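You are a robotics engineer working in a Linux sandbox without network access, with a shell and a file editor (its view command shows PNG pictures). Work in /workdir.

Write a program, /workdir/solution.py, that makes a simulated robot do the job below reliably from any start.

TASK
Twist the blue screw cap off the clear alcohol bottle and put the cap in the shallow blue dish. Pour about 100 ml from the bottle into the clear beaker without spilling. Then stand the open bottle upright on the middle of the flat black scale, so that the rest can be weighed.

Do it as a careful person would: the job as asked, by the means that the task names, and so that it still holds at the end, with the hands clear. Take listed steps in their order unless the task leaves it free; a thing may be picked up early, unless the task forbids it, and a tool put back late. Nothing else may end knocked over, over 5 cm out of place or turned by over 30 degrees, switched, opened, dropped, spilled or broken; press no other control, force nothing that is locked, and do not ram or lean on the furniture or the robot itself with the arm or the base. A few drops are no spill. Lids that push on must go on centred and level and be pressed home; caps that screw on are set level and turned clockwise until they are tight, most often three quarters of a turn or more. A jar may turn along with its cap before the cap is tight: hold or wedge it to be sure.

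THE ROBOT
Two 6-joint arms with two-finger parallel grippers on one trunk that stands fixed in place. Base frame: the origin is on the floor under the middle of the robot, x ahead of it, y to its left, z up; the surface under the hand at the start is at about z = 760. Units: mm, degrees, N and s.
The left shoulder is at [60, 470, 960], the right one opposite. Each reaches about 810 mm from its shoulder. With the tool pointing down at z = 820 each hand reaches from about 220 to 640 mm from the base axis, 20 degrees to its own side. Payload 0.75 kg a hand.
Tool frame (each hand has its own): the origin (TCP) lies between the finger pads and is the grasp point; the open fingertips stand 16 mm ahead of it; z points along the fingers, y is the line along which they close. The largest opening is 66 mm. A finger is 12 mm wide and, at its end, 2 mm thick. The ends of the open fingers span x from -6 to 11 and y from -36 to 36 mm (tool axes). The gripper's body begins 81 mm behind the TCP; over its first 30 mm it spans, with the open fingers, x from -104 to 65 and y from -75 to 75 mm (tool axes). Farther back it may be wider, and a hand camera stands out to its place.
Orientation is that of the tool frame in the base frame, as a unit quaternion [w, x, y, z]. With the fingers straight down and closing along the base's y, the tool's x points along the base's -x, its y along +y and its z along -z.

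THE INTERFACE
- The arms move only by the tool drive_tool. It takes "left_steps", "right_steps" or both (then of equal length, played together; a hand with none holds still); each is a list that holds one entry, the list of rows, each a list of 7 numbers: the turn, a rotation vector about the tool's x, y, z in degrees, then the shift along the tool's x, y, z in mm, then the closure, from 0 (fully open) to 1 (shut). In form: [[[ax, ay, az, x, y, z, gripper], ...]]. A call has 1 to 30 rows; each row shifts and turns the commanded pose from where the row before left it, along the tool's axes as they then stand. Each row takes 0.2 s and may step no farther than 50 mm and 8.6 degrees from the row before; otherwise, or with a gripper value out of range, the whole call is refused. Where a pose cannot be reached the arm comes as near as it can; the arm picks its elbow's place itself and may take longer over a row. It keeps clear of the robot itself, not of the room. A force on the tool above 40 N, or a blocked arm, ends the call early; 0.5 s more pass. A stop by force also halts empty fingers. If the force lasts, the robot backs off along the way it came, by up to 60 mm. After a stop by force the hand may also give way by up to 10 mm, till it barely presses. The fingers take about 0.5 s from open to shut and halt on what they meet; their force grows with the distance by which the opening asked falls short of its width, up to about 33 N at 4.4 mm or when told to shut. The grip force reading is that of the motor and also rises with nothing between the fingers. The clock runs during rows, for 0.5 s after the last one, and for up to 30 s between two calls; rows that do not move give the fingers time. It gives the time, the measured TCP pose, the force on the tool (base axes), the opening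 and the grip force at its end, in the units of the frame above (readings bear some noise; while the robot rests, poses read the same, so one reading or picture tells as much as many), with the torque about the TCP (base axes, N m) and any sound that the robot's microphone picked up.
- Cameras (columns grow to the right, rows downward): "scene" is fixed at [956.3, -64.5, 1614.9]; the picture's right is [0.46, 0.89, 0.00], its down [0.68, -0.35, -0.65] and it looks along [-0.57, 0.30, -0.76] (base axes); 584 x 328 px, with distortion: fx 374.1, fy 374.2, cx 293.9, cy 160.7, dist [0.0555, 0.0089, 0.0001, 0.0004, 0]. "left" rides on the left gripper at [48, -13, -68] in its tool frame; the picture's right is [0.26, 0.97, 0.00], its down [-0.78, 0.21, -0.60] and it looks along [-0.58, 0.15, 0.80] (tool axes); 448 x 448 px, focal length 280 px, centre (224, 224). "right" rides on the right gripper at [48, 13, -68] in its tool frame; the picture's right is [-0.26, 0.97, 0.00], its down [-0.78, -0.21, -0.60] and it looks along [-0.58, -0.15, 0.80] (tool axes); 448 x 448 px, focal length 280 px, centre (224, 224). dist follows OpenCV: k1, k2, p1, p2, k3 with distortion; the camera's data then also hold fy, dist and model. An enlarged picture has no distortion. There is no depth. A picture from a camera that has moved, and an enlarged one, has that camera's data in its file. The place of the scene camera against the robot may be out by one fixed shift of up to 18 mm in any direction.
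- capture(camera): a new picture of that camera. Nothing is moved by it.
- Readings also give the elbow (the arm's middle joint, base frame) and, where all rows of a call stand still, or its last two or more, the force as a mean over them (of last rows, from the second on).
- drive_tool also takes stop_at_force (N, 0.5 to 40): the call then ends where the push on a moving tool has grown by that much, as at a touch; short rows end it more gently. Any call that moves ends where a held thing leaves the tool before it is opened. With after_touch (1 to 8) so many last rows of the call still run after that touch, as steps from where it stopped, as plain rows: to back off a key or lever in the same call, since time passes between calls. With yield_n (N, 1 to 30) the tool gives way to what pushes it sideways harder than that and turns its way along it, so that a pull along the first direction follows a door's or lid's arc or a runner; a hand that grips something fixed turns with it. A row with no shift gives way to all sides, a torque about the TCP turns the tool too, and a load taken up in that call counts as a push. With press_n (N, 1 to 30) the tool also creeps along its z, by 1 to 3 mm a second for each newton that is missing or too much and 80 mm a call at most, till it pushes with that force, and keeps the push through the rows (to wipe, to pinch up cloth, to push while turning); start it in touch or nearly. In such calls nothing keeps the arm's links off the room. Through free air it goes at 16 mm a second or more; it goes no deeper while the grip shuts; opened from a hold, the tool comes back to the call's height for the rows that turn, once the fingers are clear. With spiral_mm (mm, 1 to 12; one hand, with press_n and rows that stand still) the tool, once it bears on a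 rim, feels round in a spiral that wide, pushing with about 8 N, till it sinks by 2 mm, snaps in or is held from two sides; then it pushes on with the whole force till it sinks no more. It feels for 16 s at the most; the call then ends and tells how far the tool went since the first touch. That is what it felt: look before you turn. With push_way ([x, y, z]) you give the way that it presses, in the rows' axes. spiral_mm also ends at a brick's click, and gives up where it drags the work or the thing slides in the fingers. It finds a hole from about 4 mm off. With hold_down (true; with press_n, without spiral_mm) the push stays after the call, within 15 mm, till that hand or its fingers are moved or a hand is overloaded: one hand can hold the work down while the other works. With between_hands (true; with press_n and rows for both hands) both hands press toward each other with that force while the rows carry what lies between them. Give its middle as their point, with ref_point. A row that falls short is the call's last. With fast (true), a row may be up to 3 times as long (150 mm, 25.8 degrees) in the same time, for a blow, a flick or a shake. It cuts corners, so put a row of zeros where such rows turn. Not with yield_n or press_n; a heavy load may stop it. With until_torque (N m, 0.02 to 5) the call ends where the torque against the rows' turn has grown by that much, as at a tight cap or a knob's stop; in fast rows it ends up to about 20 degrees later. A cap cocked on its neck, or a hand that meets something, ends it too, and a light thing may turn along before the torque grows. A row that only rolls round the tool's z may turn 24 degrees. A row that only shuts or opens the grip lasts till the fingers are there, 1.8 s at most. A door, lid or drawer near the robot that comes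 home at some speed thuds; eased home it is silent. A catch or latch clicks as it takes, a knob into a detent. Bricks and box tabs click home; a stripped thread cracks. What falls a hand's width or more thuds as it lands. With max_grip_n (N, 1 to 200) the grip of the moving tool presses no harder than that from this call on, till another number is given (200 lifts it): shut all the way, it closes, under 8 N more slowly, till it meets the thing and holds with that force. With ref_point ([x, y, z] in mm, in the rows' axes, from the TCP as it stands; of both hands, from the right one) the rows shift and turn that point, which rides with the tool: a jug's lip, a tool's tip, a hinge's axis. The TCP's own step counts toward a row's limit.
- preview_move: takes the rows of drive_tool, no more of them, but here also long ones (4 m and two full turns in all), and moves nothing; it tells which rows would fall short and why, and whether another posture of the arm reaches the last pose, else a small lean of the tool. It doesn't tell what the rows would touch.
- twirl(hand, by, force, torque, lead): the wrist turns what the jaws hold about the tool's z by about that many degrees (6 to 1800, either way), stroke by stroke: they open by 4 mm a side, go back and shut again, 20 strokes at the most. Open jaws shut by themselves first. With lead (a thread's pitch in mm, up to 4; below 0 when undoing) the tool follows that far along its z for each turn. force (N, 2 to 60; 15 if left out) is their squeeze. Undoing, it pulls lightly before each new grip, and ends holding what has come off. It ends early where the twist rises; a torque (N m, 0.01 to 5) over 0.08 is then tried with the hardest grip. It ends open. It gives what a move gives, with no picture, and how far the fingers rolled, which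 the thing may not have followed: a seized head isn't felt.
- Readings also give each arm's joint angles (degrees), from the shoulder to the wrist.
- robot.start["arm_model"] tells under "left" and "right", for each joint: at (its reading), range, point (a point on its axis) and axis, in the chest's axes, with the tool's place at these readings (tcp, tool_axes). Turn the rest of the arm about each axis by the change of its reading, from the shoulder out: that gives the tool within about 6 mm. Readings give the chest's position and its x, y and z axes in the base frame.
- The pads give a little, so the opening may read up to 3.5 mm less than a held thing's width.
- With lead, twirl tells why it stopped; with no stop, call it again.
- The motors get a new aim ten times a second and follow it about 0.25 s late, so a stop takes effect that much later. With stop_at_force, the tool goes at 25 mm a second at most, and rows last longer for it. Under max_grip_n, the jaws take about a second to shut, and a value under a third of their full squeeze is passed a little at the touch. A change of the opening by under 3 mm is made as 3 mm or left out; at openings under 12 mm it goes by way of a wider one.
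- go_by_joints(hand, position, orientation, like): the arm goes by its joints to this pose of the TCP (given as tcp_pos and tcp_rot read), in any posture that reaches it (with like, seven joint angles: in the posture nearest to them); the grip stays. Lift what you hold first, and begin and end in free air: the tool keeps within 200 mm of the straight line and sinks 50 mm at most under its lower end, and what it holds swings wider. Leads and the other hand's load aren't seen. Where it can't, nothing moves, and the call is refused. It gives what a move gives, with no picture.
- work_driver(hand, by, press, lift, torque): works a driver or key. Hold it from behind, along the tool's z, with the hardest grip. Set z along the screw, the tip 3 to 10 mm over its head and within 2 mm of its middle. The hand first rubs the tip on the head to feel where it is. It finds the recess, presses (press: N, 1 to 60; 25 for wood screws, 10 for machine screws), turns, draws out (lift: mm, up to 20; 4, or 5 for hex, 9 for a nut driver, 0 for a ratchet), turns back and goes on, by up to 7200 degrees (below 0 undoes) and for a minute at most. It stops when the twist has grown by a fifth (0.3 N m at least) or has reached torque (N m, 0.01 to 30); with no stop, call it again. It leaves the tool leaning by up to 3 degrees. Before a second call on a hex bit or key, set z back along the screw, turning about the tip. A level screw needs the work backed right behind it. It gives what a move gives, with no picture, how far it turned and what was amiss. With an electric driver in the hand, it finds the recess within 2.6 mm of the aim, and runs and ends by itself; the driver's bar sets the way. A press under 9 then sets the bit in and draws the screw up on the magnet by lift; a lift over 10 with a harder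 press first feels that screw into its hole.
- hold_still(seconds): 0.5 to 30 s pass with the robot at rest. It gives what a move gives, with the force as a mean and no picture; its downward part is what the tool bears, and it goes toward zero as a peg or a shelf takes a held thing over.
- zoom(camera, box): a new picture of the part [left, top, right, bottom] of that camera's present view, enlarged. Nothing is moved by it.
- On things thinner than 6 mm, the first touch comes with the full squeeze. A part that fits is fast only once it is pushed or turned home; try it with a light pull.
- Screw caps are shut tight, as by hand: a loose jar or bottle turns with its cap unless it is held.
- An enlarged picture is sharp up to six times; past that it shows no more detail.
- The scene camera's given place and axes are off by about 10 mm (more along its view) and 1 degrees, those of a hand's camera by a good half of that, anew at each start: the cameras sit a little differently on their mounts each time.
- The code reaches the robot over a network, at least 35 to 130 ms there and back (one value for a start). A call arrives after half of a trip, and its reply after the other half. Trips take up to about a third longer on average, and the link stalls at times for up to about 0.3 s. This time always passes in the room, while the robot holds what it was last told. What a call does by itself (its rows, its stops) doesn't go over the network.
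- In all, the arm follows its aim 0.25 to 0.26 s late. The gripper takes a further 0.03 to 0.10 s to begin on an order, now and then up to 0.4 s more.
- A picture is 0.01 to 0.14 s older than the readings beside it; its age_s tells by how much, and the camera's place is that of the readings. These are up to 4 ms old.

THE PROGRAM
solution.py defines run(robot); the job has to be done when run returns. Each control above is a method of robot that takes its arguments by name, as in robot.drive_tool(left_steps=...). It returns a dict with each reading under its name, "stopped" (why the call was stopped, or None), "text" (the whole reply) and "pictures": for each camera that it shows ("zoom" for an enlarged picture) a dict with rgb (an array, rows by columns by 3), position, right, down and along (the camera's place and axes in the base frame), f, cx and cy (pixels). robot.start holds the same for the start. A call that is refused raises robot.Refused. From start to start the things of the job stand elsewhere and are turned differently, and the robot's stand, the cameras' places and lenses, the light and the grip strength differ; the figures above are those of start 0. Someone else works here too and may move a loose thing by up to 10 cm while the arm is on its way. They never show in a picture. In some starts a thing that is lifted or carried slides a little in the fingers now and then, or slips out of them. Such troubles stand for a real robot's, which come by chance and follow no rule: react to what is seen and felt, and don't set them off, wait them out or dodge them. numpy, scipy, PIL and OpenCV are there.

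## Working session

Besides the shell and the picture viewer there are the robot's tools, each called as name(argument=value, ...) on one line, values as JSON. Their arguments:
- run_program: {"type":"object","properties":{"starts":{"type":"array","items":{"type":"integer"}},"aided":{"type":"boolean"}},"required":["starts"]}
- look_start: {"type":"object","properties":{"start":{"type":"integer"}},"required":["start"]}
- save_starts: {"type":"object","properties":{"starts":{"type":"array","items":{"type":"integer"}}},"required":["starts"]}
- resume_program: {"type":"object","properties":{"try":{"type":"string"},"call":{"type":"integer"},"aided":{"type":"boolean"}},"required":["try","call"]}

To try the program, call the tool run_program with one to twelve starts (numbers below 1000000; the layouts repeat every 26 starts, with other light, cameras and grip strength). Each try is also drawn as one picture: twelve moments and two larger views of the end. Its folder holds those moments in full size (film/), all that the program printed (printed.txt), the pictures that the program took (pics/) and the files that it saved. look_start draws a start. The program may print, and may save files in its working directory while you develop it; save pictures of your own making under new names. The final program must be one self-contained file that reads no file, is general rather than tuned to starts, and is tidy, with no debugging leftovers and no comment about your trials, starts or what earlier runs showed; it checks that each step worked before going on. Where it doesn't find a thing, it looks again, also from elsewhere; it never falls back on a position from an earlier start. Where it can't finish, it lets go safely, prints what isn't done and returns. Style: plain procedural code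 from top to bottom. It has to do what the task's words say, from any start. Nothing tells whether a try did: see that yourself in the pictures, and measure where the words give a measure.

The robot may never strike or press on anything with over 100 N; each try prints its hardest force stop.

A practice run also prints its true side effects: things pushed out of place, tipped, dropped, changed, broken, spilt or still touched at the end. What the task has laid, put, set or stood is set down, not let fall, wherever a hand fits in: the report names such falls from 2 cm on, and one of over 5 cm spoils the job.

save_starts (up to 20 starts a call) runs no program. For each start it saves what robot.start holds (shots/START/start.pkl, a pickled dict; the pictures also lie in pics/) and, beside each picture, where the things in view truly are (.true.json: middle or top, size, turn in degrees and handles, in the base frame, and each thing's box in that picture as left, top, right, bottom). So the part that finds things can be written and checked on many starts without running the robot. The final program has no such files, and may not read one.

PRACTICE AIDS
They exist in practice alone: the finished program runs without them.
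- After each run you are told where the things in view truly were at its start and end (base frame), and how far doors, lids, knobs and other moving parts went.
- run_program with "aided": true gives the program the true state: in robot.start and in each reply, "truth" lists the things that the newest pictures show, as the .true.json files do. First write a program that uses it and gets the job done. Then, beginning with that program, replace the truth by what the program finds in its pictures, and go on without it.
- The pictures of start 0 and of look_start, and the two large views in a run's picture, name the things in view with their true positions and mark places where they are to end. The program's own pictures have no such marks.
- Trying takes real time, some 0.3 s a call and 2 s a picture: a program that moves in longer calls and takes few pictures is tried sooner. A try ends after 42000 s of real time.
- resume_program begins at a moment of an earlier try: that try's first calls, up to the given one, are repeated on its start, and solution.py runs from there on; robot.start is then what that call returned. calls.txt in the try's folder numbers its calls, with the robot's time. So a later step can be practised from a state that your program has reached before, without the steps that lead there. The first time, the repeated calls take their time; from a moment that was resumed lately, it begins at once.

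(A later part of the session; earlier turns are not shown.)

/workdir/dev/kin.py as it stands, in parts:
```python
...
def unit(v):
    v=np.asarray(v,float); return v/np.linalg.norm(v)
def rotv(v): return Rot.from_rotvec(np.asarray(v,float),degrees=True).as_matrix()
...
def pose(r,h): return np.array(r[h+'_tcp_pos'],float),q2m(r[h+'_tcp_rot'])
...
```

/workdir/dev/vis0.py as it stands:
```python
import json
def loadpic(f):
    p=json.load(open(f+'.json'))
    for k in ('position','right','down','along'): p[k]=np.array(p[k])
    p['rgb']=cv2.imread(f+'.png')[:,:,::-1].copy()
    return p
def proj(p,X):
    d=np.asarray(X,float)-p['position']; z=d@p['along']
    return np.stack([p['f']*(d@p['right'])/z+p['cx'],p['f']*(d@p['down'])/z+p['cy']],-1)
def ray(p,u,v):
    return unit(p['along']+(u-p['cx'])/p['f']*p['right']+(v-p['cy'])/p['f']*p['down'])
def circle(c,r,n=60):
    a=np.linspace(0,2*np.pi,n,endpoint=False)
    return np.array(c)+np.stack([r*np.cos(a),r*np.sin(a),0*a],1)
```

View /tmp/a.png

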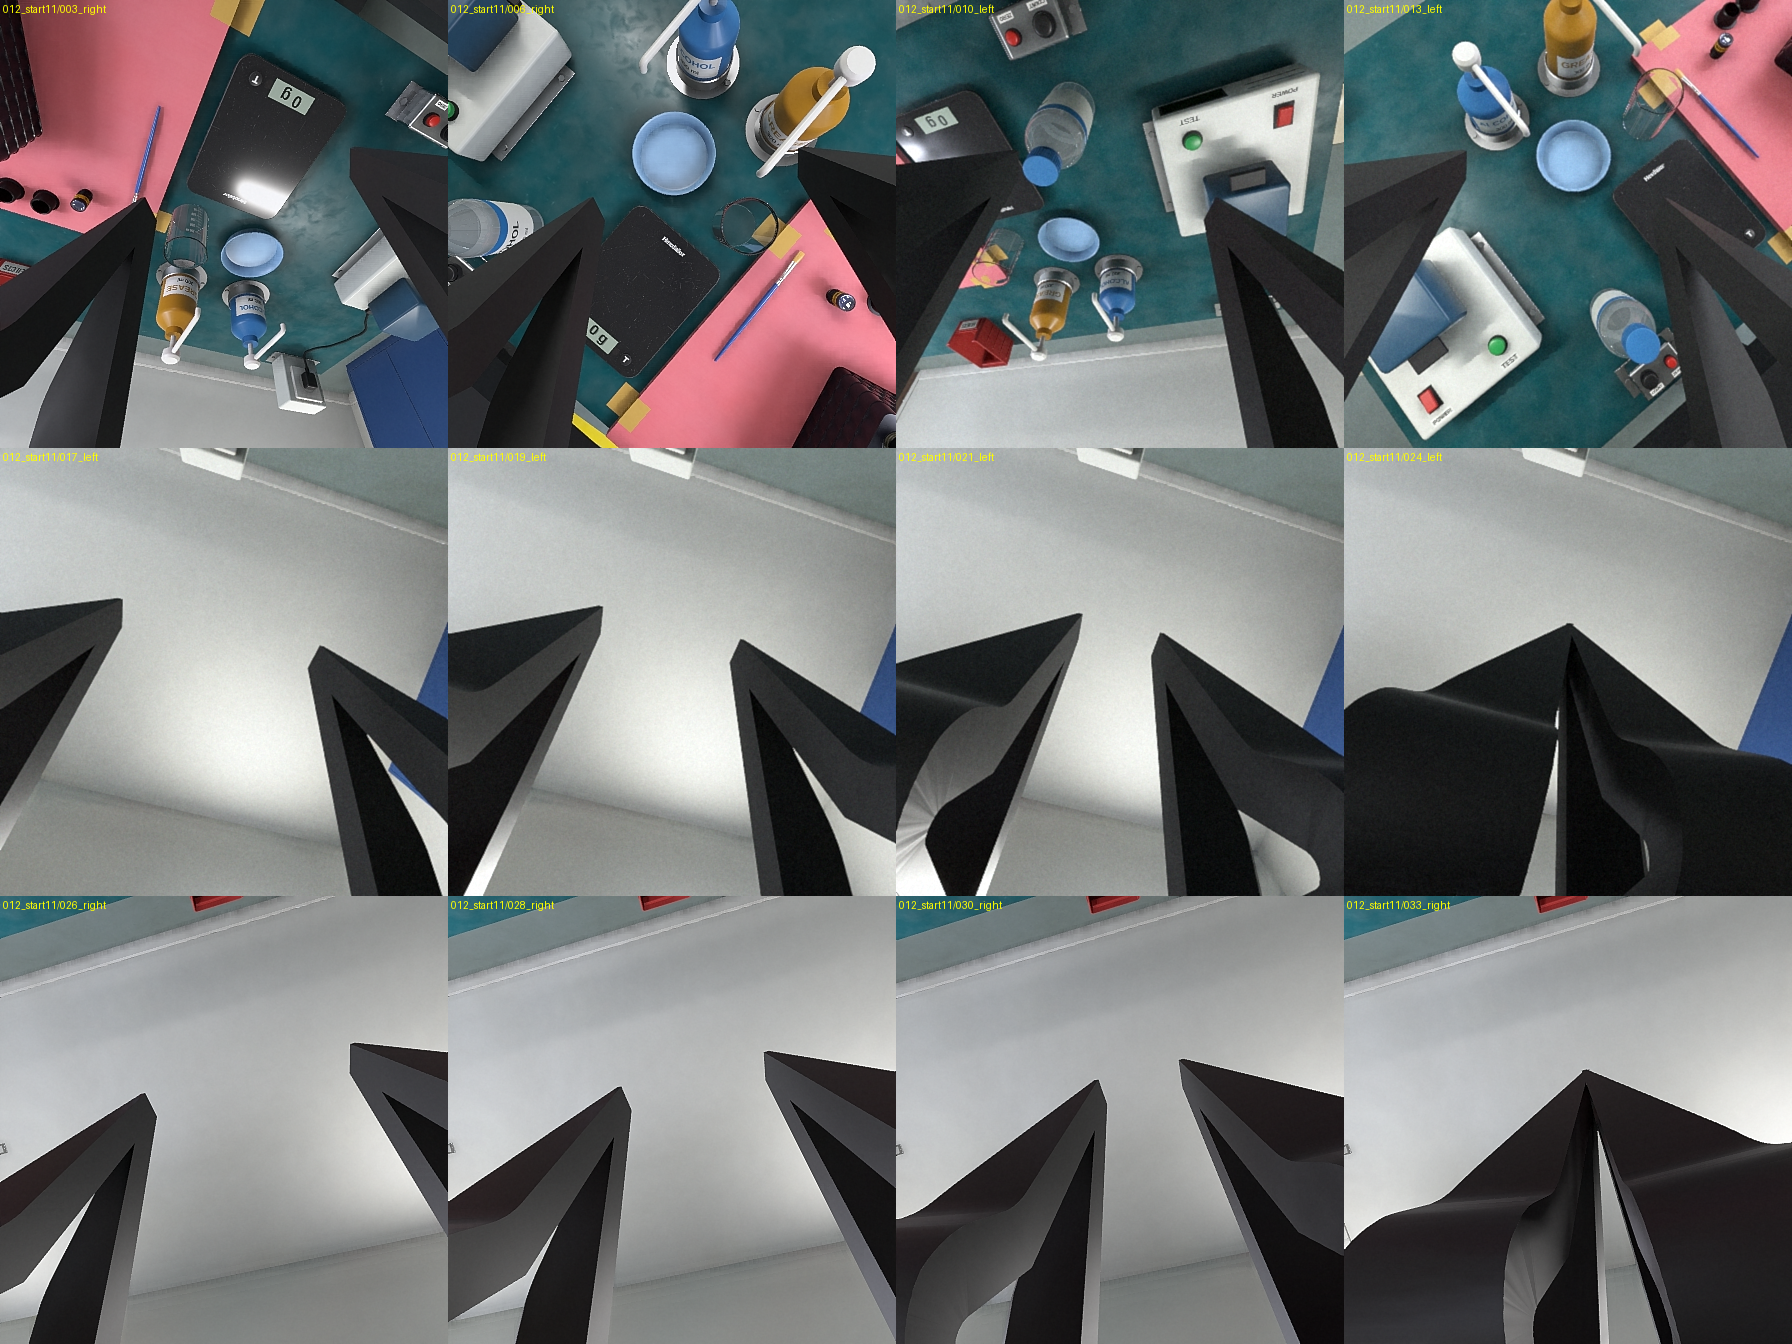

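```bash
cd /workdir; cat > dev/vis.py <<'E'
from scipy.optimize import least_squares
def project(pic,X):
    d=np.asarray(X,float)-pic['position']; z=np.maximum(d@pic['along'],1.0)
    return np.stack([pic['f']*(d@pic['right'])/z+pic['cx']-0.5,pic['f']*(d@pic['down'])/z+pic['cy']-0.5],-1)
def sample(img,uv):
    uv=np.asarray(uv,np.float32); sh=uv.shape[:-1]; uv=uv.reshape(-1,sh[-1],2)
    return cv2.remap(img,uv[...,0].copy(),uv[...,1].copy(),cv2.INTER_LINEAR,borderMode=cv2.BORDER_REPLICATE).reshape(sh+img.shape[2:])
def channels(pic,blur=0.8):
    im=cv2.GaussianBlur(pic['rgb'].astype(np.float32),(0,0),blur)
    r,g,b=cv2.split(im)
    return {'grey':(r+g+b)/3,'blue':b-g,'cold':b-r,'red':r}
def normals(pic,X,T,N):
    uv=project(pic,X); t=project(pic,X+0.1*T)-uv; s=project(pic,X+0.1*N)-uv
    n=np.stack([-t[...,1],t[...,0]],-1); n/=np.linalg.norm(n,axis=-1,keepdims=True)+1e-9
    return uv,n*np.where((n*s).sum(-1)<0,-1,1)[...,None]
def find_edges(img,uv,n,span,floor):
    s=np.arange(-span-1,span+1.01,0.5)
    prof=sample(img,uv[:,None]+s[None,:,None]*n[:,None])
    g=(prof[:,2:]-prof[:,:-2]); s=s[1:-1]
    k=np.clip(np.argmax(g*(1-0.4*(s/span)**2),1),1,len(s)-2); i=np.arange(len(k))
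    a,b,c=g[i,k-1],g[i,k],g[i,k+1]
    off=s[k]+0.5*np.clip((a-c)/(2*np.minimum(a-2*b+c,-1e-6)),-1,1)
    H,W=img.shape
    inside=(uv[:,0]>2)&(uv[:,0]<W-3)&(uv[:,1]>2)&(uv[:,1]<H-3)
    return off,(b>floor)&inside,inside
E
cat > /tmp/fing.py <<'E'
exec(open('dev/kin.py').read());exec(open('dev/vis0.py').read());exec(open('dev/vis.py').read())
NOM={'left':([48,-13,-68],[0.26,0.97,0],[-0.78,0.21,-0.60],[-0.58,0.15,0.80]),'right':([48,13,-68],[-0.26,0.97,0],[-0.78,-0.21,-0.6],[-0.58,-0.15,0.8])}
def toolcam(s,h):
    p,R=pose(s,h); c=s['pictures'][h]
    return dict(c,position=R.T@(c['position']-p),right=R.T@c['right'],down=R.T@c['down'],along=R.T@c['along'])
np.set_printoptions(precision=3)
for i in (0,1,2,11):
  s=pickle.load(open(f'shots/{i}/start.pkl','rb'))
  for h in ('left','right'):
    c=toolcam(s,h); print(i,h,c['position'],c['right'],c['down'],c['along'],c['f'],c['cx'],c['cy'])
s=pickle.load(open('shots/11/start.pkl','rb'))
# corners by polygon approximation
for h,fs in (('left',['017','019','021']),('right',['026','028','030'])):
    for f in fs:
        p=loadpic(f'runs/012_start11/pics/{f}_{h}')
        g=cv2.resize(p['rgb'].mean(2).astype(np.float32),None,fx=4,fy=4,interpolation=cv2.INTER_CUBIC)
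        m=(g<115).astype(np.uint8); m[:400]=0
        cs,_=cv2.findContours(m,cv2.RETR_EXTERNAL,cv2.CHAIN_APPROX_NONE)
        for c in sorted(cs,key=cv2.contourArea)[-2:]:
            print(h,f,((cv2.approxPolyDP(c,3,True)[:,0]+.5)/4-.5).round(1).tolist())
E
python3 /tmp/fing.py
```

```text
0 left [ 48.012 -12.224 -68.045] [ 0.257  0.966 -0.001] [-0.777  0.206 -0.595] [-0.574  0.154  0.804] 279.9 224.0 224.0
0 right [ 47.508  13.284 -67.98 ] [-0.256  0.967 -0.   ] [-0.776 -0.206 -0.596] [-0.576 -0.153  0.803] 279.9 224.0 224.0
1 left [ 47.007 -12.993 -67.798] [ 0.254  0.967 -0.   ] [-0.775  0.203 -0.599] [-0.579  0.152  0.801] 279.9 224.0 224.0
1 right [ 47.597  11.559 -68.205] [-0.256  0.967  0.001] [-0.775 -0.205 -0.597] [-0.577 -0.154  0.802] 279.9 224.0 224.0
2 left [ 47.747 -13.153 -68.228] [ 0.255  0.967 -0.002] [-0.777  0.204 -0.595] [-0.575  0.153  0.804] 279.9 224.0 224.0
2 right [ 48.348  12.315 -68.342] [-0.256  0.967  0.002] [-0.777 -0.205 -0.596] [-0.576 -0.154  0.803] 279.9 224.0 224.0
11 left [ 47.883 -12.18  -67.864] [0.256 0.967 0.002] [-0.775  0.206 -0.597] [-0.578  0.151  0.802] 279.9 224.0 224.0
11 right [ 47.581  13.714 -68.056] [-0.256  0.967  0.001] [-0.775 -0.205 -0.598] [-0.578 -0.154  0.802] 279.9 224.0 224.0
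left 017 [[121.6, 150.9], [115.1, 149.9], [-0.4, 164.1], [-0.4, 357.6], [8.1, 345.1], [7.1, 349.4], [8.6, 351.1], [6.6, 350.9], [5.6, 352.4], [8.6, 352.9], [10.1, 349.9], [14.4, 348.9], [14.4, 350.9], [10.9, 350.9], [12.1, 352.6], [13.9, 352.6], [16.4, 349.6], [16.1, 346.1], [18.9, 346.9], [17.9, 348.9], [22.9, 347.6], [25.9, 345.4], [28.1, 346.1], [30.6, 344.4], [38.1, 333.4], [41.6, 335.4], [43.1, 334.9], [43.6, 333.1], [47.4, 333.6], [46.9, 331.6], [43.9, 330.9], [44.4, 328.1], [42.9, 330.1], [40.9, 330.1], [41.4, 325.6], [120.9, 179.9]]
left 017 [[447.4, 173.4], [417.9, 248.1], [415.6, 251.6], [322.9, 197.9], [319.1, 197.6], [307.6, 219.6], [328.9, 329.4], [340.1, 394.6], [339.6, 397.4], [338.6, 396.6], [335.9, 397.6], [333.1, 395.1], [330.6, 396.6], [329.1, 394.6], [328.1, 396.4], [330.9, 397.4], [334.1, 396.9], [336.4, 399.4], [339.9, 397.9], [341.4, 399.6], [350.9, 447.4], [441.9, 447.4], [426.9, 401.9], [421.9, 390.1], [366.4, 286.6], [367.9, 286.1], [391.1, 312.4], [391.1, 315.4], [388.4, 322.1], [424.9, 351.9], [447.4, 375.9]]
left 019 [[153.9, 158.1], [150.1, 157.1], [9.9, 183.9], [-0.4, 184.9], [-0.4, 447.4], [14.9, 447.4], [62.9, 350.1], [63.9, 350.1], [64.1, 352.9], [66.4, 354.9], [69.9, 354.4], [71.9, 351.9], [74.1, 352.4], [74.9, 354.9], [75.9, 351.6], [74.6, 349.9], [76.6, 349.6], [81.1, 344.6], [82.1, 341.9], [84.9, 344.1], [85.6, 341.6], [87.6, 343.9], [89.4, 341.1], [92.1, 342.4], [92.1, 341.1], [89.6, 341.4], [83.6, 337.6], [151.6, 185.9]]
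left 019 [[447.4, 175.6], [412.9, 262.4], [411.4, 263.9], [296.6, 192.1], [292.1, 190.9], [281.6, 215.4], [298.1, 335.6], [303.6, 388.9], [312.4, 447.4], [404.4, 447.4], [393.9, 408.4], [385.9, 385.4], [375.6, 362.4], [346.1, 304.9], [344.9, 299.4], [396.6, 368.9], [447.4, 394.9]]
left 021 [[184.9, 165.4], [179.9, 165.1], [-0.4, 214.9], [-0.4, 382.1], [6.4, 361.1], [11.4, 351.9], [13.9, 354.4], [15.1, 353.9], [17.4, 354.6], [17.9, 356.1], [22.6, 357.1], [34.4, 366.6], [36.9, 366.9], [20.1, 336.6], [17.9, 335.1], [19.1, 332.6], [30.6, 349.4], [32.1, 349.9], [32.6, 347.6], [30.9, 346.9], [32.1, 346.1], [32.4, 343.4], [35.1, 344.1], [34.4, 346.4], [35.9, 345.9], [38.4, 347.6], [41.1, 359.9], [41.4, 351.1], [42.4, 349.1], [44.1, 348.6], [45.1, 351.1], [44.6, 354.6], [45.9, 355.6], [49.9, 349.4], [50.6, 345.9], [54.4, 347.6], [52.4, 349.6], [53.1, 350.4], [56.4, 347.4], [54.9, 344.6], [58.9, 346.4], [63.4, 343.4], [65.1, 343.6], [49.4, 354.1], [41.4, 362.1], [40.1, 365.6], [37.4, 368.1], [37.4, 370.1], [30.6, 382.9], [30.9, 385.6], [28.6, 391.1], [29.9, 399.6], [50.1, 447.4], [78.9, 447.4], [115.1, 355.1], [116.1, 360.4], [118.6, 358.4], [118.6, 355.6], [121.4, 356.9], [122.9, 353.1], [125.9, 353.9], [126.1, 352.9], [128.6, 352.6], [131.1, 355.4], [132.9, 353.1], [135.4, 355.9], [135.4, 351.1], [128.1, 349.4], [124.9, 347.4], [180.9, 193.4], [185.9, 166.6]]
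left 021 [[447.4, 176.4], [406.6, 279.1], [402.9, 277.9], [267.6, 185.1], [263.4, 185.1], [255.1, 206.9], [255.1, 215.6], [271.9, 447.4], [365.6, 447.4], [361.9, 425.4], [362.6, 423.9], [364.9, 423.9], [366.4, 422.4], [369.1, 425.1], [368.9, 422.6], [371.1, 422.1], [377.6, 426.4], [374.9, 418.1], [375.6, 416.6], [374.1, 416.4], [374.4, 414.9], [372.1, 413.4], [372.4, 409.4], [370.9, 408.1], [370.9, 405.9], [368.6, 404.1], [368.9, 398.4], [367.1, 395.6], [367.9, 393.9], [366.6, 391.1], [363.4, 393.1], [360.4, 392.1], [358.4, 396.1], [354.9, 397.4], [342.4, 364.9], [342.1, 361.6], [408.9, 402.1], [415.1, 407.9], [418.9, 413.1], [422.6, 422.1], [423.9, 430.1], [423.1, 436.6], [418.6, 441.4], [406.1, 447.4], [447.4, 447.4]]
right 026 [[349.9, 147.6], [349.9, 177.9], [447.4, 340.4], [447.4, 155.6], [439.6, 155.6], [354.1, 146.4]]
right 026 [[144.1, 196.6], [139.6, 197.9], [-0.4, 285.9], [-0.4, 397.4], [24.1, 384.4], [92.4, 298.4], [94.1, 297.6], [44.9, 395.4], [35.6, 420.6], [28.4, 447.4], [94.4, 447.4], [102.9, 404.1], [103.9, 403.1], [103.9, 399.1], [104.9, 398.9], [104.9, 403.6], [102.1, 415.4], [102.4, 418.9], [105.9, 415.9], [107.1, 416.9], [107.4, 415.1], [105.4, 414.9], [105.1, 413.9], [109.9, 410.4], [109.9, 408.6], [113.9, 407.6], [113.9, 405.9], [115.6, 405.1], [118.9, 400.1], [118.1, 398.9], [119.9, 399.1], [124.9, 395.4], [125.9, 391.9], [127.4, 393.6], [128.1, 392.9], [156.4, 221.1]]
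right 028 [[315.9, 155.6], [317.6, 184.9], [388.6, 326.1], [397.4, 345.9], [398.6, 346.6], [434.6, 417.6], [433.1, 412.4], [428.6, 405.4], [427.1, 399.1], [425.9, 398.6], [425.9, 396.1], [424.6, 396.1], [425.1, 394.9], [423.9, 393.9], [423.4, 390.6], [425.4, 391.1], [425.4, 392.9], [429.9, 395.9], [430.1, 394.4], [432.6, 395.1], [432.6, 396.4], [429.4, 399.1], [432.4, 400.9], [431.9, 399.9], [433.1, 398.9], [432.9, 403.1], [438.4, 403.1], [438.1, 398.4], [436.1, 396.6], [436.9, 395.4], [438.9, 397.6], [442.4, 398.1], [442.9, 399.4], [441.1, 400.4], [443.1, 400.9], [443.9, 397.9], [432.1, 376.6], [432.6, 375.1], [447.4, 400.6], [447.4, 174.6], [442.1, 174.9], [324.1, 154.9]]
right 028 [[172.9, 190.4], [169.1, 190.6], [5.9, 301.6], [-0.4, 304.9], [-0.4, 425.6], [76.1, 379.1], [108.9, 328.9], [109.6, 330.1], [89.9, 371.4], [80.6, 393.6], [74.4, 413.9], [66.9, 447.4], [137.6, 447.4], [147.9, 373.4], [148.9, 373.1], [148.6, 384.9], [150.1, 383.6], [150.6, 380.9], [153.4, 380.6], [153.4, 378.4], [155.1, 377.9], [157.9, 371.9], [160.6, 371.9], [164.1, 368.1], [166.9, 369.9], [182.9, 215.9], [182.4, 211.9]]
right 030 [[282.9, 163.4], [282.6, 168.1], [286.6, 192.9], [339.6, 321.4], [351.4, 353.9], [352.6, 354.9], [349.9, 355.6], [348.9, 352.6], [347.9, 356.1], [343.9, 355.9], [342.6, 357.1], [339.6, 357.4], [338.6, 354.6], [337.1, 358.4], [328.1, 358.9], [327.4, 360.4], [324.6, 360.4], [323.9, 357.9], [323.1, 360.6], [320.9, 361.4], [319.1, 360.9], [319.4, 358.6], [315.4, 359.1], [317.1, 359.4], [317.1, 360.6], [314.1, 359.1], [310.6, 360.4], [310.6, 361.6], [312.9, 363.1], [309.4, 363.1], [309.1, 360.6], [308.1, 364.1], [305.4, 364.1], [304.4, 361.6], [302.1, 363.6], [304.1, 363.4], [303.6, 365.1], [300.9, 365.4], [299.9, 362.9], [298.4, 363.1], [298.6, 366.1], [294.6, 366.1], [288.6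, 368.4], [280.4, 369.4], [279.6, 366.9], [277.9, 368.6], [278.6, 370.1], [275.4, 370.4], [274.6, 367.9], [273.9, 371.4], [269.9, 371.1], [269.6, 368.6], [267.9, 370.6], [269.1, 370.4], [269.4, 371.9], [267.4, 372.4], [266.4, 371.9], [266.4, 369.6], [264.9, 369.4], [262.6, 370.9], [262.6, 373.1], [261.4, 372.9], [261.4, 370.4], [257.6, 371.1], [257.6, 372.9], [259.1, 374.1], [256.9, 374.4], [256.1, 371.4], [253.9, 372.4], [254.6, 374.1], [248.1, 375.1], [249.6, 375.6], [246.9, 376.6], [246.4, 373.9], [243.9, 374.1], [244.9, 375.6], [243.4, 377.1], [241.9, 377.4], [240.4, 374.9], [238.6, 376.9], [239.9, 378.1], [231.6, 379.4], [230.9, 376.9], [228.9, 378.9], [230.1, 379.9], [226.1, 380.1], [226.6, 378.6], [225.6, 377.9], [224.9, 381.1], [222.9, 381.4], [221.6, 378.9], [220.1, 382.4], [215.4, 383.4], [211.6, 382.6], [210.1, 384.4], [207.4, 384.4], [206.6, 381.9], [206.6, 383.9], [204.9, 385.1], [204.1, 381.9], [203.6, 398.9], [204.6, 398.4], [205.4, 390.4], [207.4, 391.1], [208.4, 389.9], [211.6, 389.4], [215.9, 390.6], [217.4, 389.6], [226.4, 389.4], [221.9, 391.6], [217.9, 391.6], [215.6, 393.4], [213.4, 392.4], [211.9, 394.1], [208.4, 393.4], [206.4, 395.4], [211.9, 394.4], [213.6, 395.6], [214.4, 394.4], [216.1, 394.9], [218.6, 393.1], [219.9, 394.1], [220.9, 392.4], [222.4, 393.9], [222.1, 395.9], [223.6, 393.9], [226.1, 394.6], [228.6, 392.9], [237.1, 394.9], [235.9, 393.1], [236.6, 392.1], [247.1, 392.6], [244.1, 391.1], [247.1, 387.6], [251.1, 387.9], [251.9, 389.4], [252.9, 387.9], [256.6, 387.4], [258.1, 385.4], [262.6, 386.9], [268.6, 386.1], [272.6, 383.9], [274.9, 385.6], [277.9, 383.4], [283.6, 385.4], [283.6, 382.6], [285.4, 383.1], [285.1, 384.6], [287.6, 381.6], [288.9, 381.9], [288.9, 383.9], [291.4, 383.9], [291.1, 382.9], [295.1, 380.9], [296.6, 378.6],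 [297.9, 379.6], [302.9, 377.6], [305.4, 378.9], [310.6, 377.4], [311.4, 375.6], [316.1, 375.4], [323.1, 372.1], [326.9, 373.1], [328.1, 371.6], [330.6, 371.9], [331.6, 370.9], [346.1, 370.9], [348.9, 369.1], [350.9, 370.9], [354.9, 371.1], [354.6, 367.4], [356.4, 368.9], [355.6, 364.4], [360.6, 373.6], [378.1, 416.4], [377.6, 412.1], [379.6, 411.4], [380.1, 415.1], [382.1, 415.1], [382.1, 410.6], [383.6, 412.4], [383.1, 416.1], [384.6, 416.1], [385.9, 418.6], [387.1, 417.4], [389.6, 420.4], [378.1, 390.4], [379.1, 390.4], [403.6, 447.4], [447.4, 447.4], [447.4, 200.9], [288.4, 162.6]]
right 030 [[201.9, 183.4], [197.9, 183.6], [61.6, 284.9], [31.1, 309.4], [17.1, 317.6], [3.9, 322.6], [-0.4, 322.9], [-0.4, 447.4], [58.9, 447.4], [61.4, 434.9], [68.4, 423.4], [82.6, 411.6], [87.1, 408.9], [88.1, 409.4], [87.6, 408.1], [120.6, 381.9], [121.1, 383.6], [115.9, 397.9], [116.1, 400.9], [114.6, 401.1], [114.9, 404.1], [99.6, 407.9], [100.1, 410.1], [102.6, 407.6], [109.1, 406.4], [109.6, 409.4], [110.9, 409.9], [110.6, 407.9], [112.1, 407.1], [112.6, 413.4], [109.6, 414.6], [109.9, 416.6], [111.6, 415.1], [111.6, 418.4], [110.6, 419.1], [112.1, 420.1], [112.4, 423.1], [108.4, 447.4], [184.4, 447.4], [189.9, 364.9], [190.9, 364.9], [191.4, 377.6], [192.9, 373.1], [194.9, 373.1], [196.9, 367.1], [198.9, 366.9], [199.9, 364.4], [202.6, 363.1], [202.9, 365.1], [204.1, 364.4], [210.4, 206.9]]
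```

```bash
cd /workdir; cat > /tmp/fing.py <<'E'
exec(open('dev/kin.py').read());exec(open('dev/vis0.py').read());exec(open('dev/vis.py').read())
np.set_printoptions(precision=2)
# nominal mount
for h in ('left','right'):
    A=[]
    for i in range(40):
        s=pickle.load(open(f'shots/{i}/start.pkl','rb')); p,R=pose(s,h); c=s['pictures'][h]
        A.append(np.r_[R.T@(c['position']-p),R.T@c['right']*100,R.T@c['along']*100])
    print(h,np.mean(A,0),np.std(A,0)[:3])
def nominal(h):
    s=1 if h=='right' else -1
    al=unit([-0.5764,-s*0.1532,0.8027]); ri=unit([-s*0.2568,0.9665,0]); ri=unit(ri-al*(ri@al))
    return dict(position=np.array([47.7,s*12.7,-68.0]),right=ri,down=np.cross(al,ri),along=al,f=279.9,cx=224,cy=224)
data=[]
for h,fs in (('left',['017','019','021']),('right',['026','028','030'])):
    for f,w in zip(fs,(65.9,46.1,25.9)):
        p=loadpic(f'runs/012_start11/pics/{f}_{h}'); data.append((h,w,channels(p)['grey']))
def model(v,w):
    # v: outer tip(x,y), outer back(x,y) z=-10, inner top (x,y), inner bottom (x,y), inner back(x,y) z=-20
    X=[];T=[];N=[]
    for s in (-1,1):
        P=lambda x,y,z:np.array([x,s*(w/2+y),z])
        for a,b,n,k in ((P(v[0],v[1],16),P(v[2],v[3],-10),[1,s*.3,0.3],20),(P(v[4],v[5],16),P(v[6],v[7],16),[0,-s,0.3],8),(P(v[6],v[7],16),P(v[8],v[9],-20),[0,-s,0],20)):
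            t=np.linspace(.12,.88,k)[:,None]; X.append(a+t*(b-a)); T.append(np.tile(unit(b-a),(k,1))); N.append(np.tile(n,(k,1)))
    return np.vstack(X),np.vstack(T),np.vstack(N).astype(float)
obs={'left':[(65.9,[(-1,(115.1,149.9),(121.6,150.9),(120.9,179.9)),(1,(322.9,197.9),(319.1,197.6),(307.6,219.6))]),(25.9,[(-1,(179.9,165.1),(184.9,165.4),(180.9,193.4)),(1,(267.6,185.1),(263.4,185.1),(255.1,206.9))])],
'right':[(65.9,[(1,(354.1,146.4),(349.9,147.6),(349.9,177.9)),(-1,(139.6,197.9),(144.1,196.6),(156.4,221.1))]),(25.9,[(1,(288.4,162.6),(282.9,163.4),(286.6,192.9)),(-1,(197.9,183.6),(201.9,183.4),(210.4,206.9))])]}
def cam(h,t): c=nominal(h); return dict(c,position=c['position']+t)
def r0(x):
    out=[]
    for j,h in enumerate(('left','right')):
        c=cam(h,x[6+3*j:9+3*j])
        for w,fl in obs[h]:
            for s,*pts in fl:
                for k in range(3): out+=list(project(c,[x[2*k],s*(w/2+x[2*k+1]),16])-pts[k])
    return np.r_[out,5*(x[2]+x[4])]
x=least_squares(r0,np.r_[6,2,6,0,-6,0,np.zeros(6)]); print(x.x,np.abs(x.fun).max()); x=x.x
v=np.r_[x[0],x[1],14,12,x[2:6],-16,2,x[6:]]
for span in (25,25,12,6,3,2,2):
    E=[]
    for h,w,g in data:
        j=h=='right'; uv,n=normals(cam(h,v[10+3*j:13+3*j]),*model(v,w)); off,ok,_=find_edges(g,uv,n,span,8); E.append((uv+n*off[:,None],n,ok))
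    def r1(v):
        out=[((project(cam(h,v[10+3*(h=='right'):13+3*(h=='right')]),model(v,w)[0])-e)*n).sum(1)*ok for (h,w,g),(e,n,ok) in zip(data,E)]
        return np.r_[np.concatenate(out),5*(v[4]+v[6]),3*(v[0]-v[4]),3*(v[1]-v[5]-2)]
    s=least_squares(r1,v,loss='soft_l1',f_scale=0.5); v=s.x
print(v,np.percentile(np.abs(s.fun),[50,90,99]))
E
python3 /tmp/fing.py
```

```text
left [ 47.55 -12.48 -68.07  25.59  96.67  -0.04 -57.68  15.3   80.24] [0.55 0.45 0.19]
right [ 47.42  12.75 -68.09 -25.62  96.66   0.03 -57.69 -15.31  80.24] [0.72 0.66 0.6 ]
[ 5.02  1.71  5.02  0.2  -5.02  0.1  -2.6   1.34  1.74 -2.47 -7.81  3.65] 1.9969330266539203
[  4.88   1.93  10.22  12.71   4.88   0.06  -4.88  -0.01 -17.94   3.54  -2.65   1.1    1.59  -2.48  -7.7    3.5 ] [0.19 0.59 0.93]
```

```bash
cd /workdir; cat > /tmp/bot.py <<'E'
exec(open('dev/kin.py').read());exec(open('dev/vis0.py').read());exec(open('dev/vis.py').read())
np.set_printoptions(precision=2)
# rectify the bottle's central section onto a plane through its axis, facing the camera
def rect(f,base,S=5):
    p=loadpic(f); d=np.array(base)-p['position']; d[2]=0; d=unit(d); side=np.cross(d,[0,0,1])
    hh,ss=np.meshgrid(np.arange(215,-25,-1/S),np.arange(-50,50,1/S),indexing='ij')
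    X=np.array(base)+ss[...,None]*side+hh[...,None]*[0,0,1]
    im=sample(p['rgb'],project(p,X)).copy()
    for h in range(0,200,10): cv2.line(im,(0,int((215-h)*S)),(20,int((215-h)*S)),(255,255,0),1); cv2.putText(im,str(h),(22,int((215-h)*S)+4),0,.4,(255,255,0))
    for s in (-34,0,34): cv2.line(im,(int((s+50)*S),0),(int((s+50)*S),60),(255,0,0),1)
    return im
ims=[rect('runs/005_start21/pics/001_zoom',[387,130,760]),rect('runs/004_start5/pics/001_zoom',[475,120,760]),rect('runs/007_start10/pics/008_right',[348+14,111-7,760])]
cv2.imwrite('/tmp/a.png',np.hstack(ims)[:,:,::-1])
E
python3 /tmp/bot.py
```

```text
(no output)
```

View /tmp/a.png

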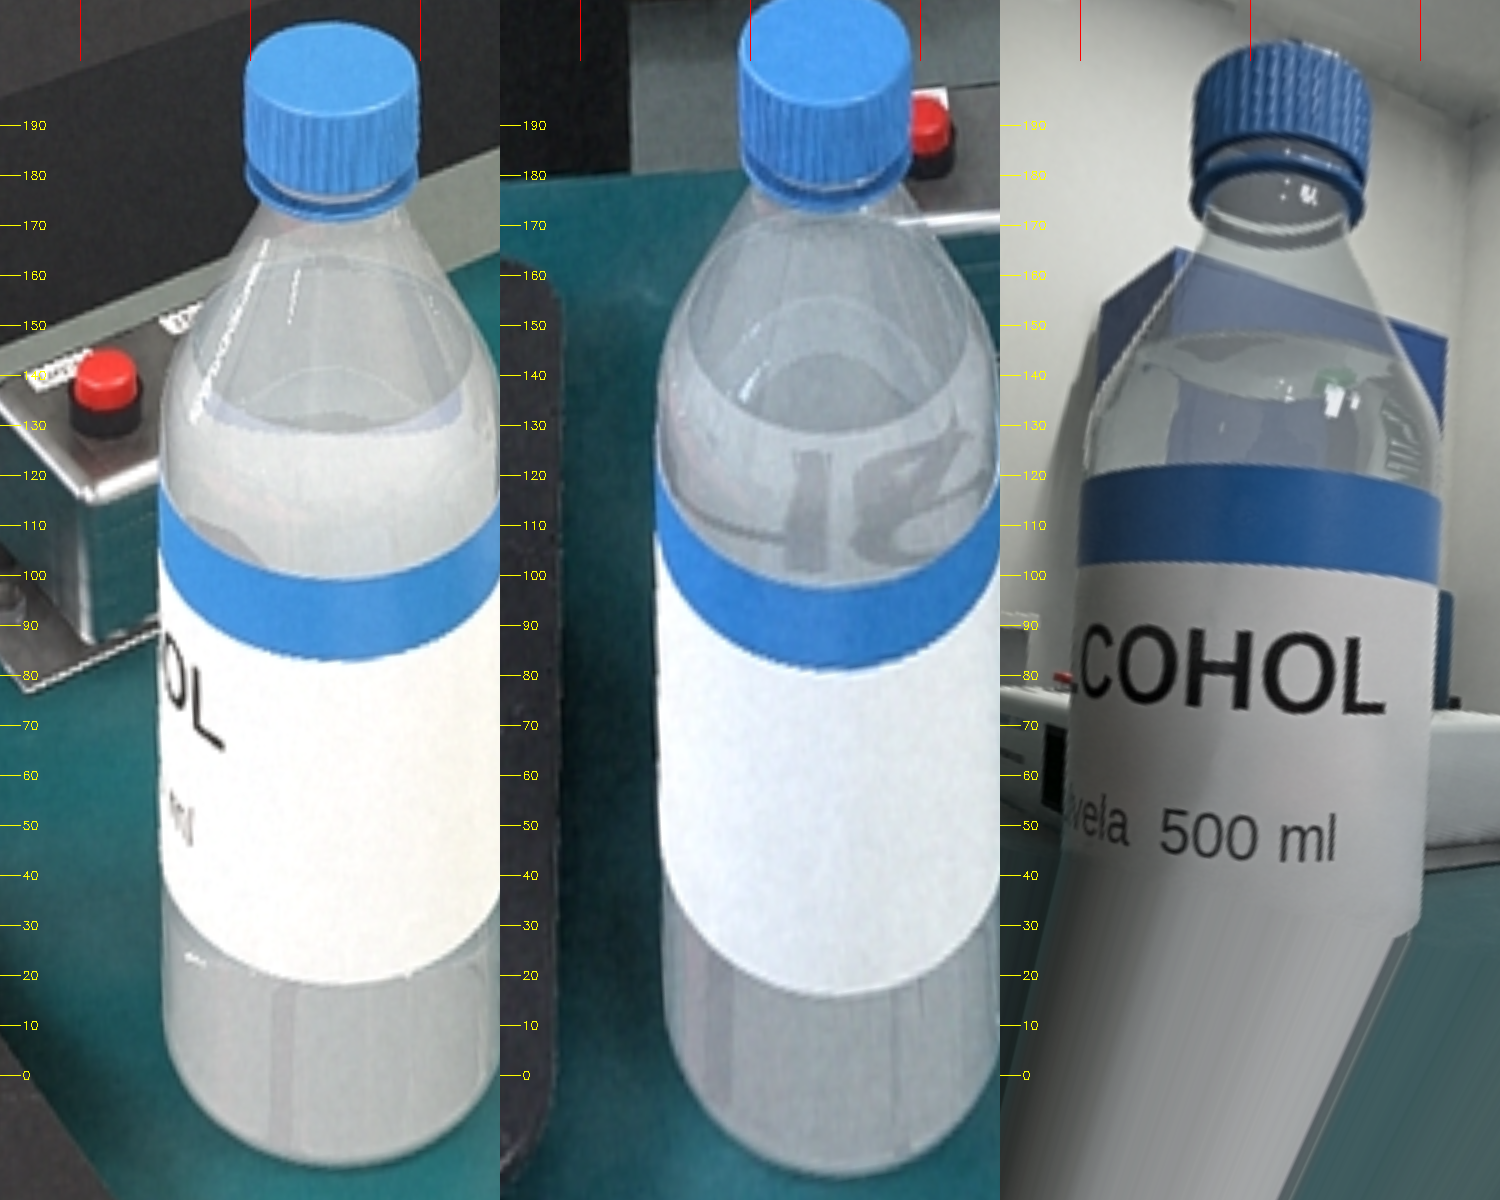

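```bash
cd /workdir; cat >> dev/vis.py <<'E'
UP=np.array([0,0,1.0])
def frame(axis):
    axis=unit(axis); x=unit(np.cross([0,1,0] if abs(axis[1])<0.9 else [1,0,0],axis))
    return np.column_stack([x,np.cross(axis,x),axis])
def local(pic,pos,rot):
    return dict(pic,position=rot.T@(pic['position']-pos),right=rot.T@pic['right'],down=rot.T@pic['down'],along=rot.T@pic['along'])
def arc(eye,r,h,part,side,chan,n=24):
    "part: front/back/all; side: 'in','out','up','down' is where the channel is higher"
    a0=np.arctan2(eye[1],eye[0]); half=np.arccos(min(r/max(np.hypot(eye[0],eye[1]),1e-6),1))
    lo,hi={'front':(-0.88*half,0.88*half),'back':(half+0.1,2*np.pi-half-0.1),'all':(0,2*np.pi*(1-1/n)),'near':(-1.3,1.3),'far':(np.pi-1.3,np.pi+1.3)}[part]
    if hi-lo<0.5: return []
    a=a0+np.linspace(lo,hi,n); rad=np.stack([np.cos(a),np.sin(a),0*a],1)
    N={'in':-rad,'out':rad,'up':0*rad+UP,'down':0*rad-UP}[side]
    return [(r*rad+h*UP,np.cross(UP,rad),N,chan)]
def flanks(eye,r0,h0,r1,h1,chan,n=6):
    d=np.hypot(eye[0],eye[1]); k=(r1-r0)/(h1-h0); c=(r0+k*(eye[2]-h0))/max(d,1e-6)
    if abs(c)>0.95: return []
    out=[]
    for s in (-1,1):
        a=np.arctan2(eye[1],eye[0])+s*np.arccos(c); rad=np.array([np.cos(a),np.sin(a),0]); t=np.linspace(0,1,n)[:,None]
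        out.append((rad*(r0+t*(r1-r0))+UP*(h0+t*(h1-h0)),np.tile(unit(UP+k*rad),(n,1)),np.tile(-rad,(n,1)),chan))
    return out
G=dict(R=34.0,b1=113.0,b0=97.0,l0=35.0,rc=17.0,top=191.0,rt=16.5,hr=170.0,rr=17.5)
def bottle_outline(eye,g=G):
    o=arc(eye,g['R'],g['b1'],'front','down','blue')+arc(eye,g['R'],g['b0'],'front','up','blue')+flanks(eye,g['R'],g['b0']+2,g['R'],g['b1']-2,'blue')
    o+=arc(eye,g['R'],g['l0'],'front','up','grey',12)+flanks(eye,g['R'],g['l0']+4,g['R'],g['b0']-4,'~grey',8)
    o+=flanks(eye,g['rc'],177,g['rc'],189,'blue')
    if eye[2]>g['top']: o+=arc(eye,g['rt'],g['top'],'back','in','blue')+arc(eye,g['rr'],g['hr'],'front','in','blue',16)
    else: o+=arc(eye,g['rt'],g['top'],'front','down','blue')
    return o
def measure(pic,ch,parts,span,floor=2.0):
    X=np.vstack([p[0] for p in parts]); uv,n=normals(pic,X,np.vstack([p[1] for p in parts]),np.vstack([p[2] for p in parts]))
    name=np.concatenate([[p[3]]*len(p[0]) for p in parts]); off=np.zeros(len(X)); ok=np.zeros(len(X),bool); ins=ok.copy()
    for c in set(name):
        m=name==c; off[m],ok[m],ins[m]=find_edges(ch[c.strip('~')],uv[m],n[m],span,floor,c[0]=='~')
    return X,uv+n*off[:,None],n,ok,ins
def fit(pic,outline,pos,rot,spans=(10,6,3,2),tilt=8.0,ch=None,pivot=100.0):
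    ch=ch or channels(pic); rot0=rot; x=np.zeros(5); c0=pos+rot0[:,2]*pivot
    def place(x):
        R=rot0@rotv([x[3],x[4],0]); return c0+x[:3]-R[:,2]*pivot,R
    for span in spans:
        c=local(pic,*place(x)); X,e,n,ok,ins=measure(c,ch,outline(c['position']),span)
        def res(x):
            p,R=place(x); return np.r_[(((project(pic,X@R.T+p)-e)*n).sum(1))[ok],x[3:]/tilt,x[:3]/200]
        s=least_squares(res,x,loss='cauchy',f_scale=max(span/5,0.5)); x=s.x
    good=np.zeros(len(X),bool); good[ok]=np.abs(s.fun[:-5])<1.0
    return dict(pos=place(x)[0],rot=place(x)[1],share=good.sum()/len(X),seen=ins.mean(),X=X,e=e,n=n,good=good)
def draw(pic,f,S=2):
    im=cv2.resize(pic['rgb'],None,fx=S,fy=S,interpolation=cv2.INTER_CUBIC)
    for (u,v),g in zip(project(pic,f['X']@f['rot'].T+f['pos']),f['good']): cv2.circle(im,(int((u+.5)*S),int((v+.5)*S)),1,(0,255,0) if g else (255,0,0),-1)
    return im
E
python3 - <<'E'
s=open('/workdir/dev/vis.py').read()
s=s.replace("def find_edges(img,uv,n,span,floor):","def find_edges(img,uv,n,span,floor,either=False):").replace("s=s[1:-1]\n","s=s[1:-1]\n    if either: g=np.abs(g)\n")
open('/workdir/dev/vis.py','w').write(s)
E
cat > /tmp/bot.py <<'E'
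exec(open('dev/kin.py').read());exec(open('dev/vis0.py').read());exec(open('dev/vis.py').read())
np.set_printoptions(precision=2)
D=[]
for f,b in (('runs/005_start21/pics/001_zoom',[387,130,760]),('runs/004_start5/pics/001_zoom',[475,120,760]),('runs/004_start2/pics/001_zoom',[530,127,760]),('runs/007_start10/pics/010_zoom',[348,111,760]),('runs/007_start10/pics/008_right',[362,104,760]),('runs/007_start10/pics/011_right',[362,104,760])):
    p=loadpic(f); ch=channels(p); best=None
    for d in np.random.default_rng(0).normal(0,10,(25,3)):
        r=fit(p,bottle_outline,b+d,np.eye(3),(25,15,8,4,2),ch=ch)
        if best is None or r['share']>best['share']: best=r
    print(f,best['pos']-b,best['rot'][:,2]*57.3,best['share']); D.append([p,ch,best])
keys=['b1','b0','l0','rc','rt','hr','rr']
for it in range(4):
    M=[]
    for p,ch,r in D:
        c=local(p,r['pos'],r['rot']); M.append((c,)+measure(c,ch,bottle_outline(c['position']),4))
    def res(x):
        g=dict(G,**dict(zip(keys,x))); out=[]
        for j,(c,X,e,n,ok,_) in enumerate(M):
            y=x[len(keys)+5*j:][:5]; Xg=np.vstack([q[0] for q in bottle_outline(c['position'],g)])
            out.append(((project(c,Xg@rotv([y[3],y[4],0]).T+y[:3])-e)*n).sum(1)[ok])
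        return np.concatenate(out)
    s=least_squares(res,np.r_[[G[k] for k in keys],np.zeros(5*len(D))],loss='cauchy',f_scale=.6)
    G.update(zip(keys,map(float,s.x)))
    for d in D: d[2]=fit(d[0],bottle_outline,d[2]['pos'],d[2]['rot'],(5,3,2),ch=d[1])
print({k:round(v,2) for k,v in G.items()})
for p,ch,r in D: print(r['pos'],r['rot'][:,2]*57.3,r['share'])
ims=[draw(p,r) for p,ch,r in D]
cv2.imwrite('/tmp/a.png',np.hstack([ims[0][:654,450:850],ims[1][:654,500:800],ims[4][:654,130:600],ims[5][50:704,100:600]])[:,:,::-1])
E
python3 /tmp/bot.py
```

```text
runs/005_start21/pics/001_zoom [13.29 11.17 15.35] [ 0.81 -0.84 57.29] 0.8714285714285714
runs/004_start5/pics/001_zoom [ 5.2  16.71 21.19] [ 1.14 -0.78 57.28] 0.9285714285714286
runs/004_start2/pics/001_zoom [ 2.01 30.09 -8.62] [ 0.56 -0.78 57.29] 0.9571428571428572
runs/007_start10/pics/010_zoom [ 1.99 10.69  9.78] [ 1.01 -0.92 57.28] 0.8
runs/007_start10/pics/008_right [-7.86 -3.87  0.46] [ 3.09 -1.17 57.2 ] 0.8064516129032258
runs/007_start10/pics/011_right [-9.54 -1.62  0.15] [ 2.98 -1.54 57.2 ] 0.7258064516129032
{'R': 34.0, 'b1': 114.95, 'b0': 99.73, 'l0': 39.15, 'rc': 16.87, 'top': 191.0, 'rt': 16.45, 'hr': 170.87, 'rr': 16.7}
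[409.44 134.51 780.65] [ 0.55 -0.69 57.29] 0.9928571428571429
[488.44 135.73 785.75] [ 0.8  -0.67 57.29] 0.9785714285714285
[534.83 144.72 757.71] [ 0.51 -0.68 57.29] 0.9714285714285714
[355.04 119.18 774.33] [ 0.55 -0.66 57.29] 0.9428571428571428
[355.51 101.82 758.55] [ 2.09 -2.41 57.21] 0.8870967741935484
[353.24 103.46 757.89] [ 2.29 -2.35 57.21] 0.8467741935483871
```

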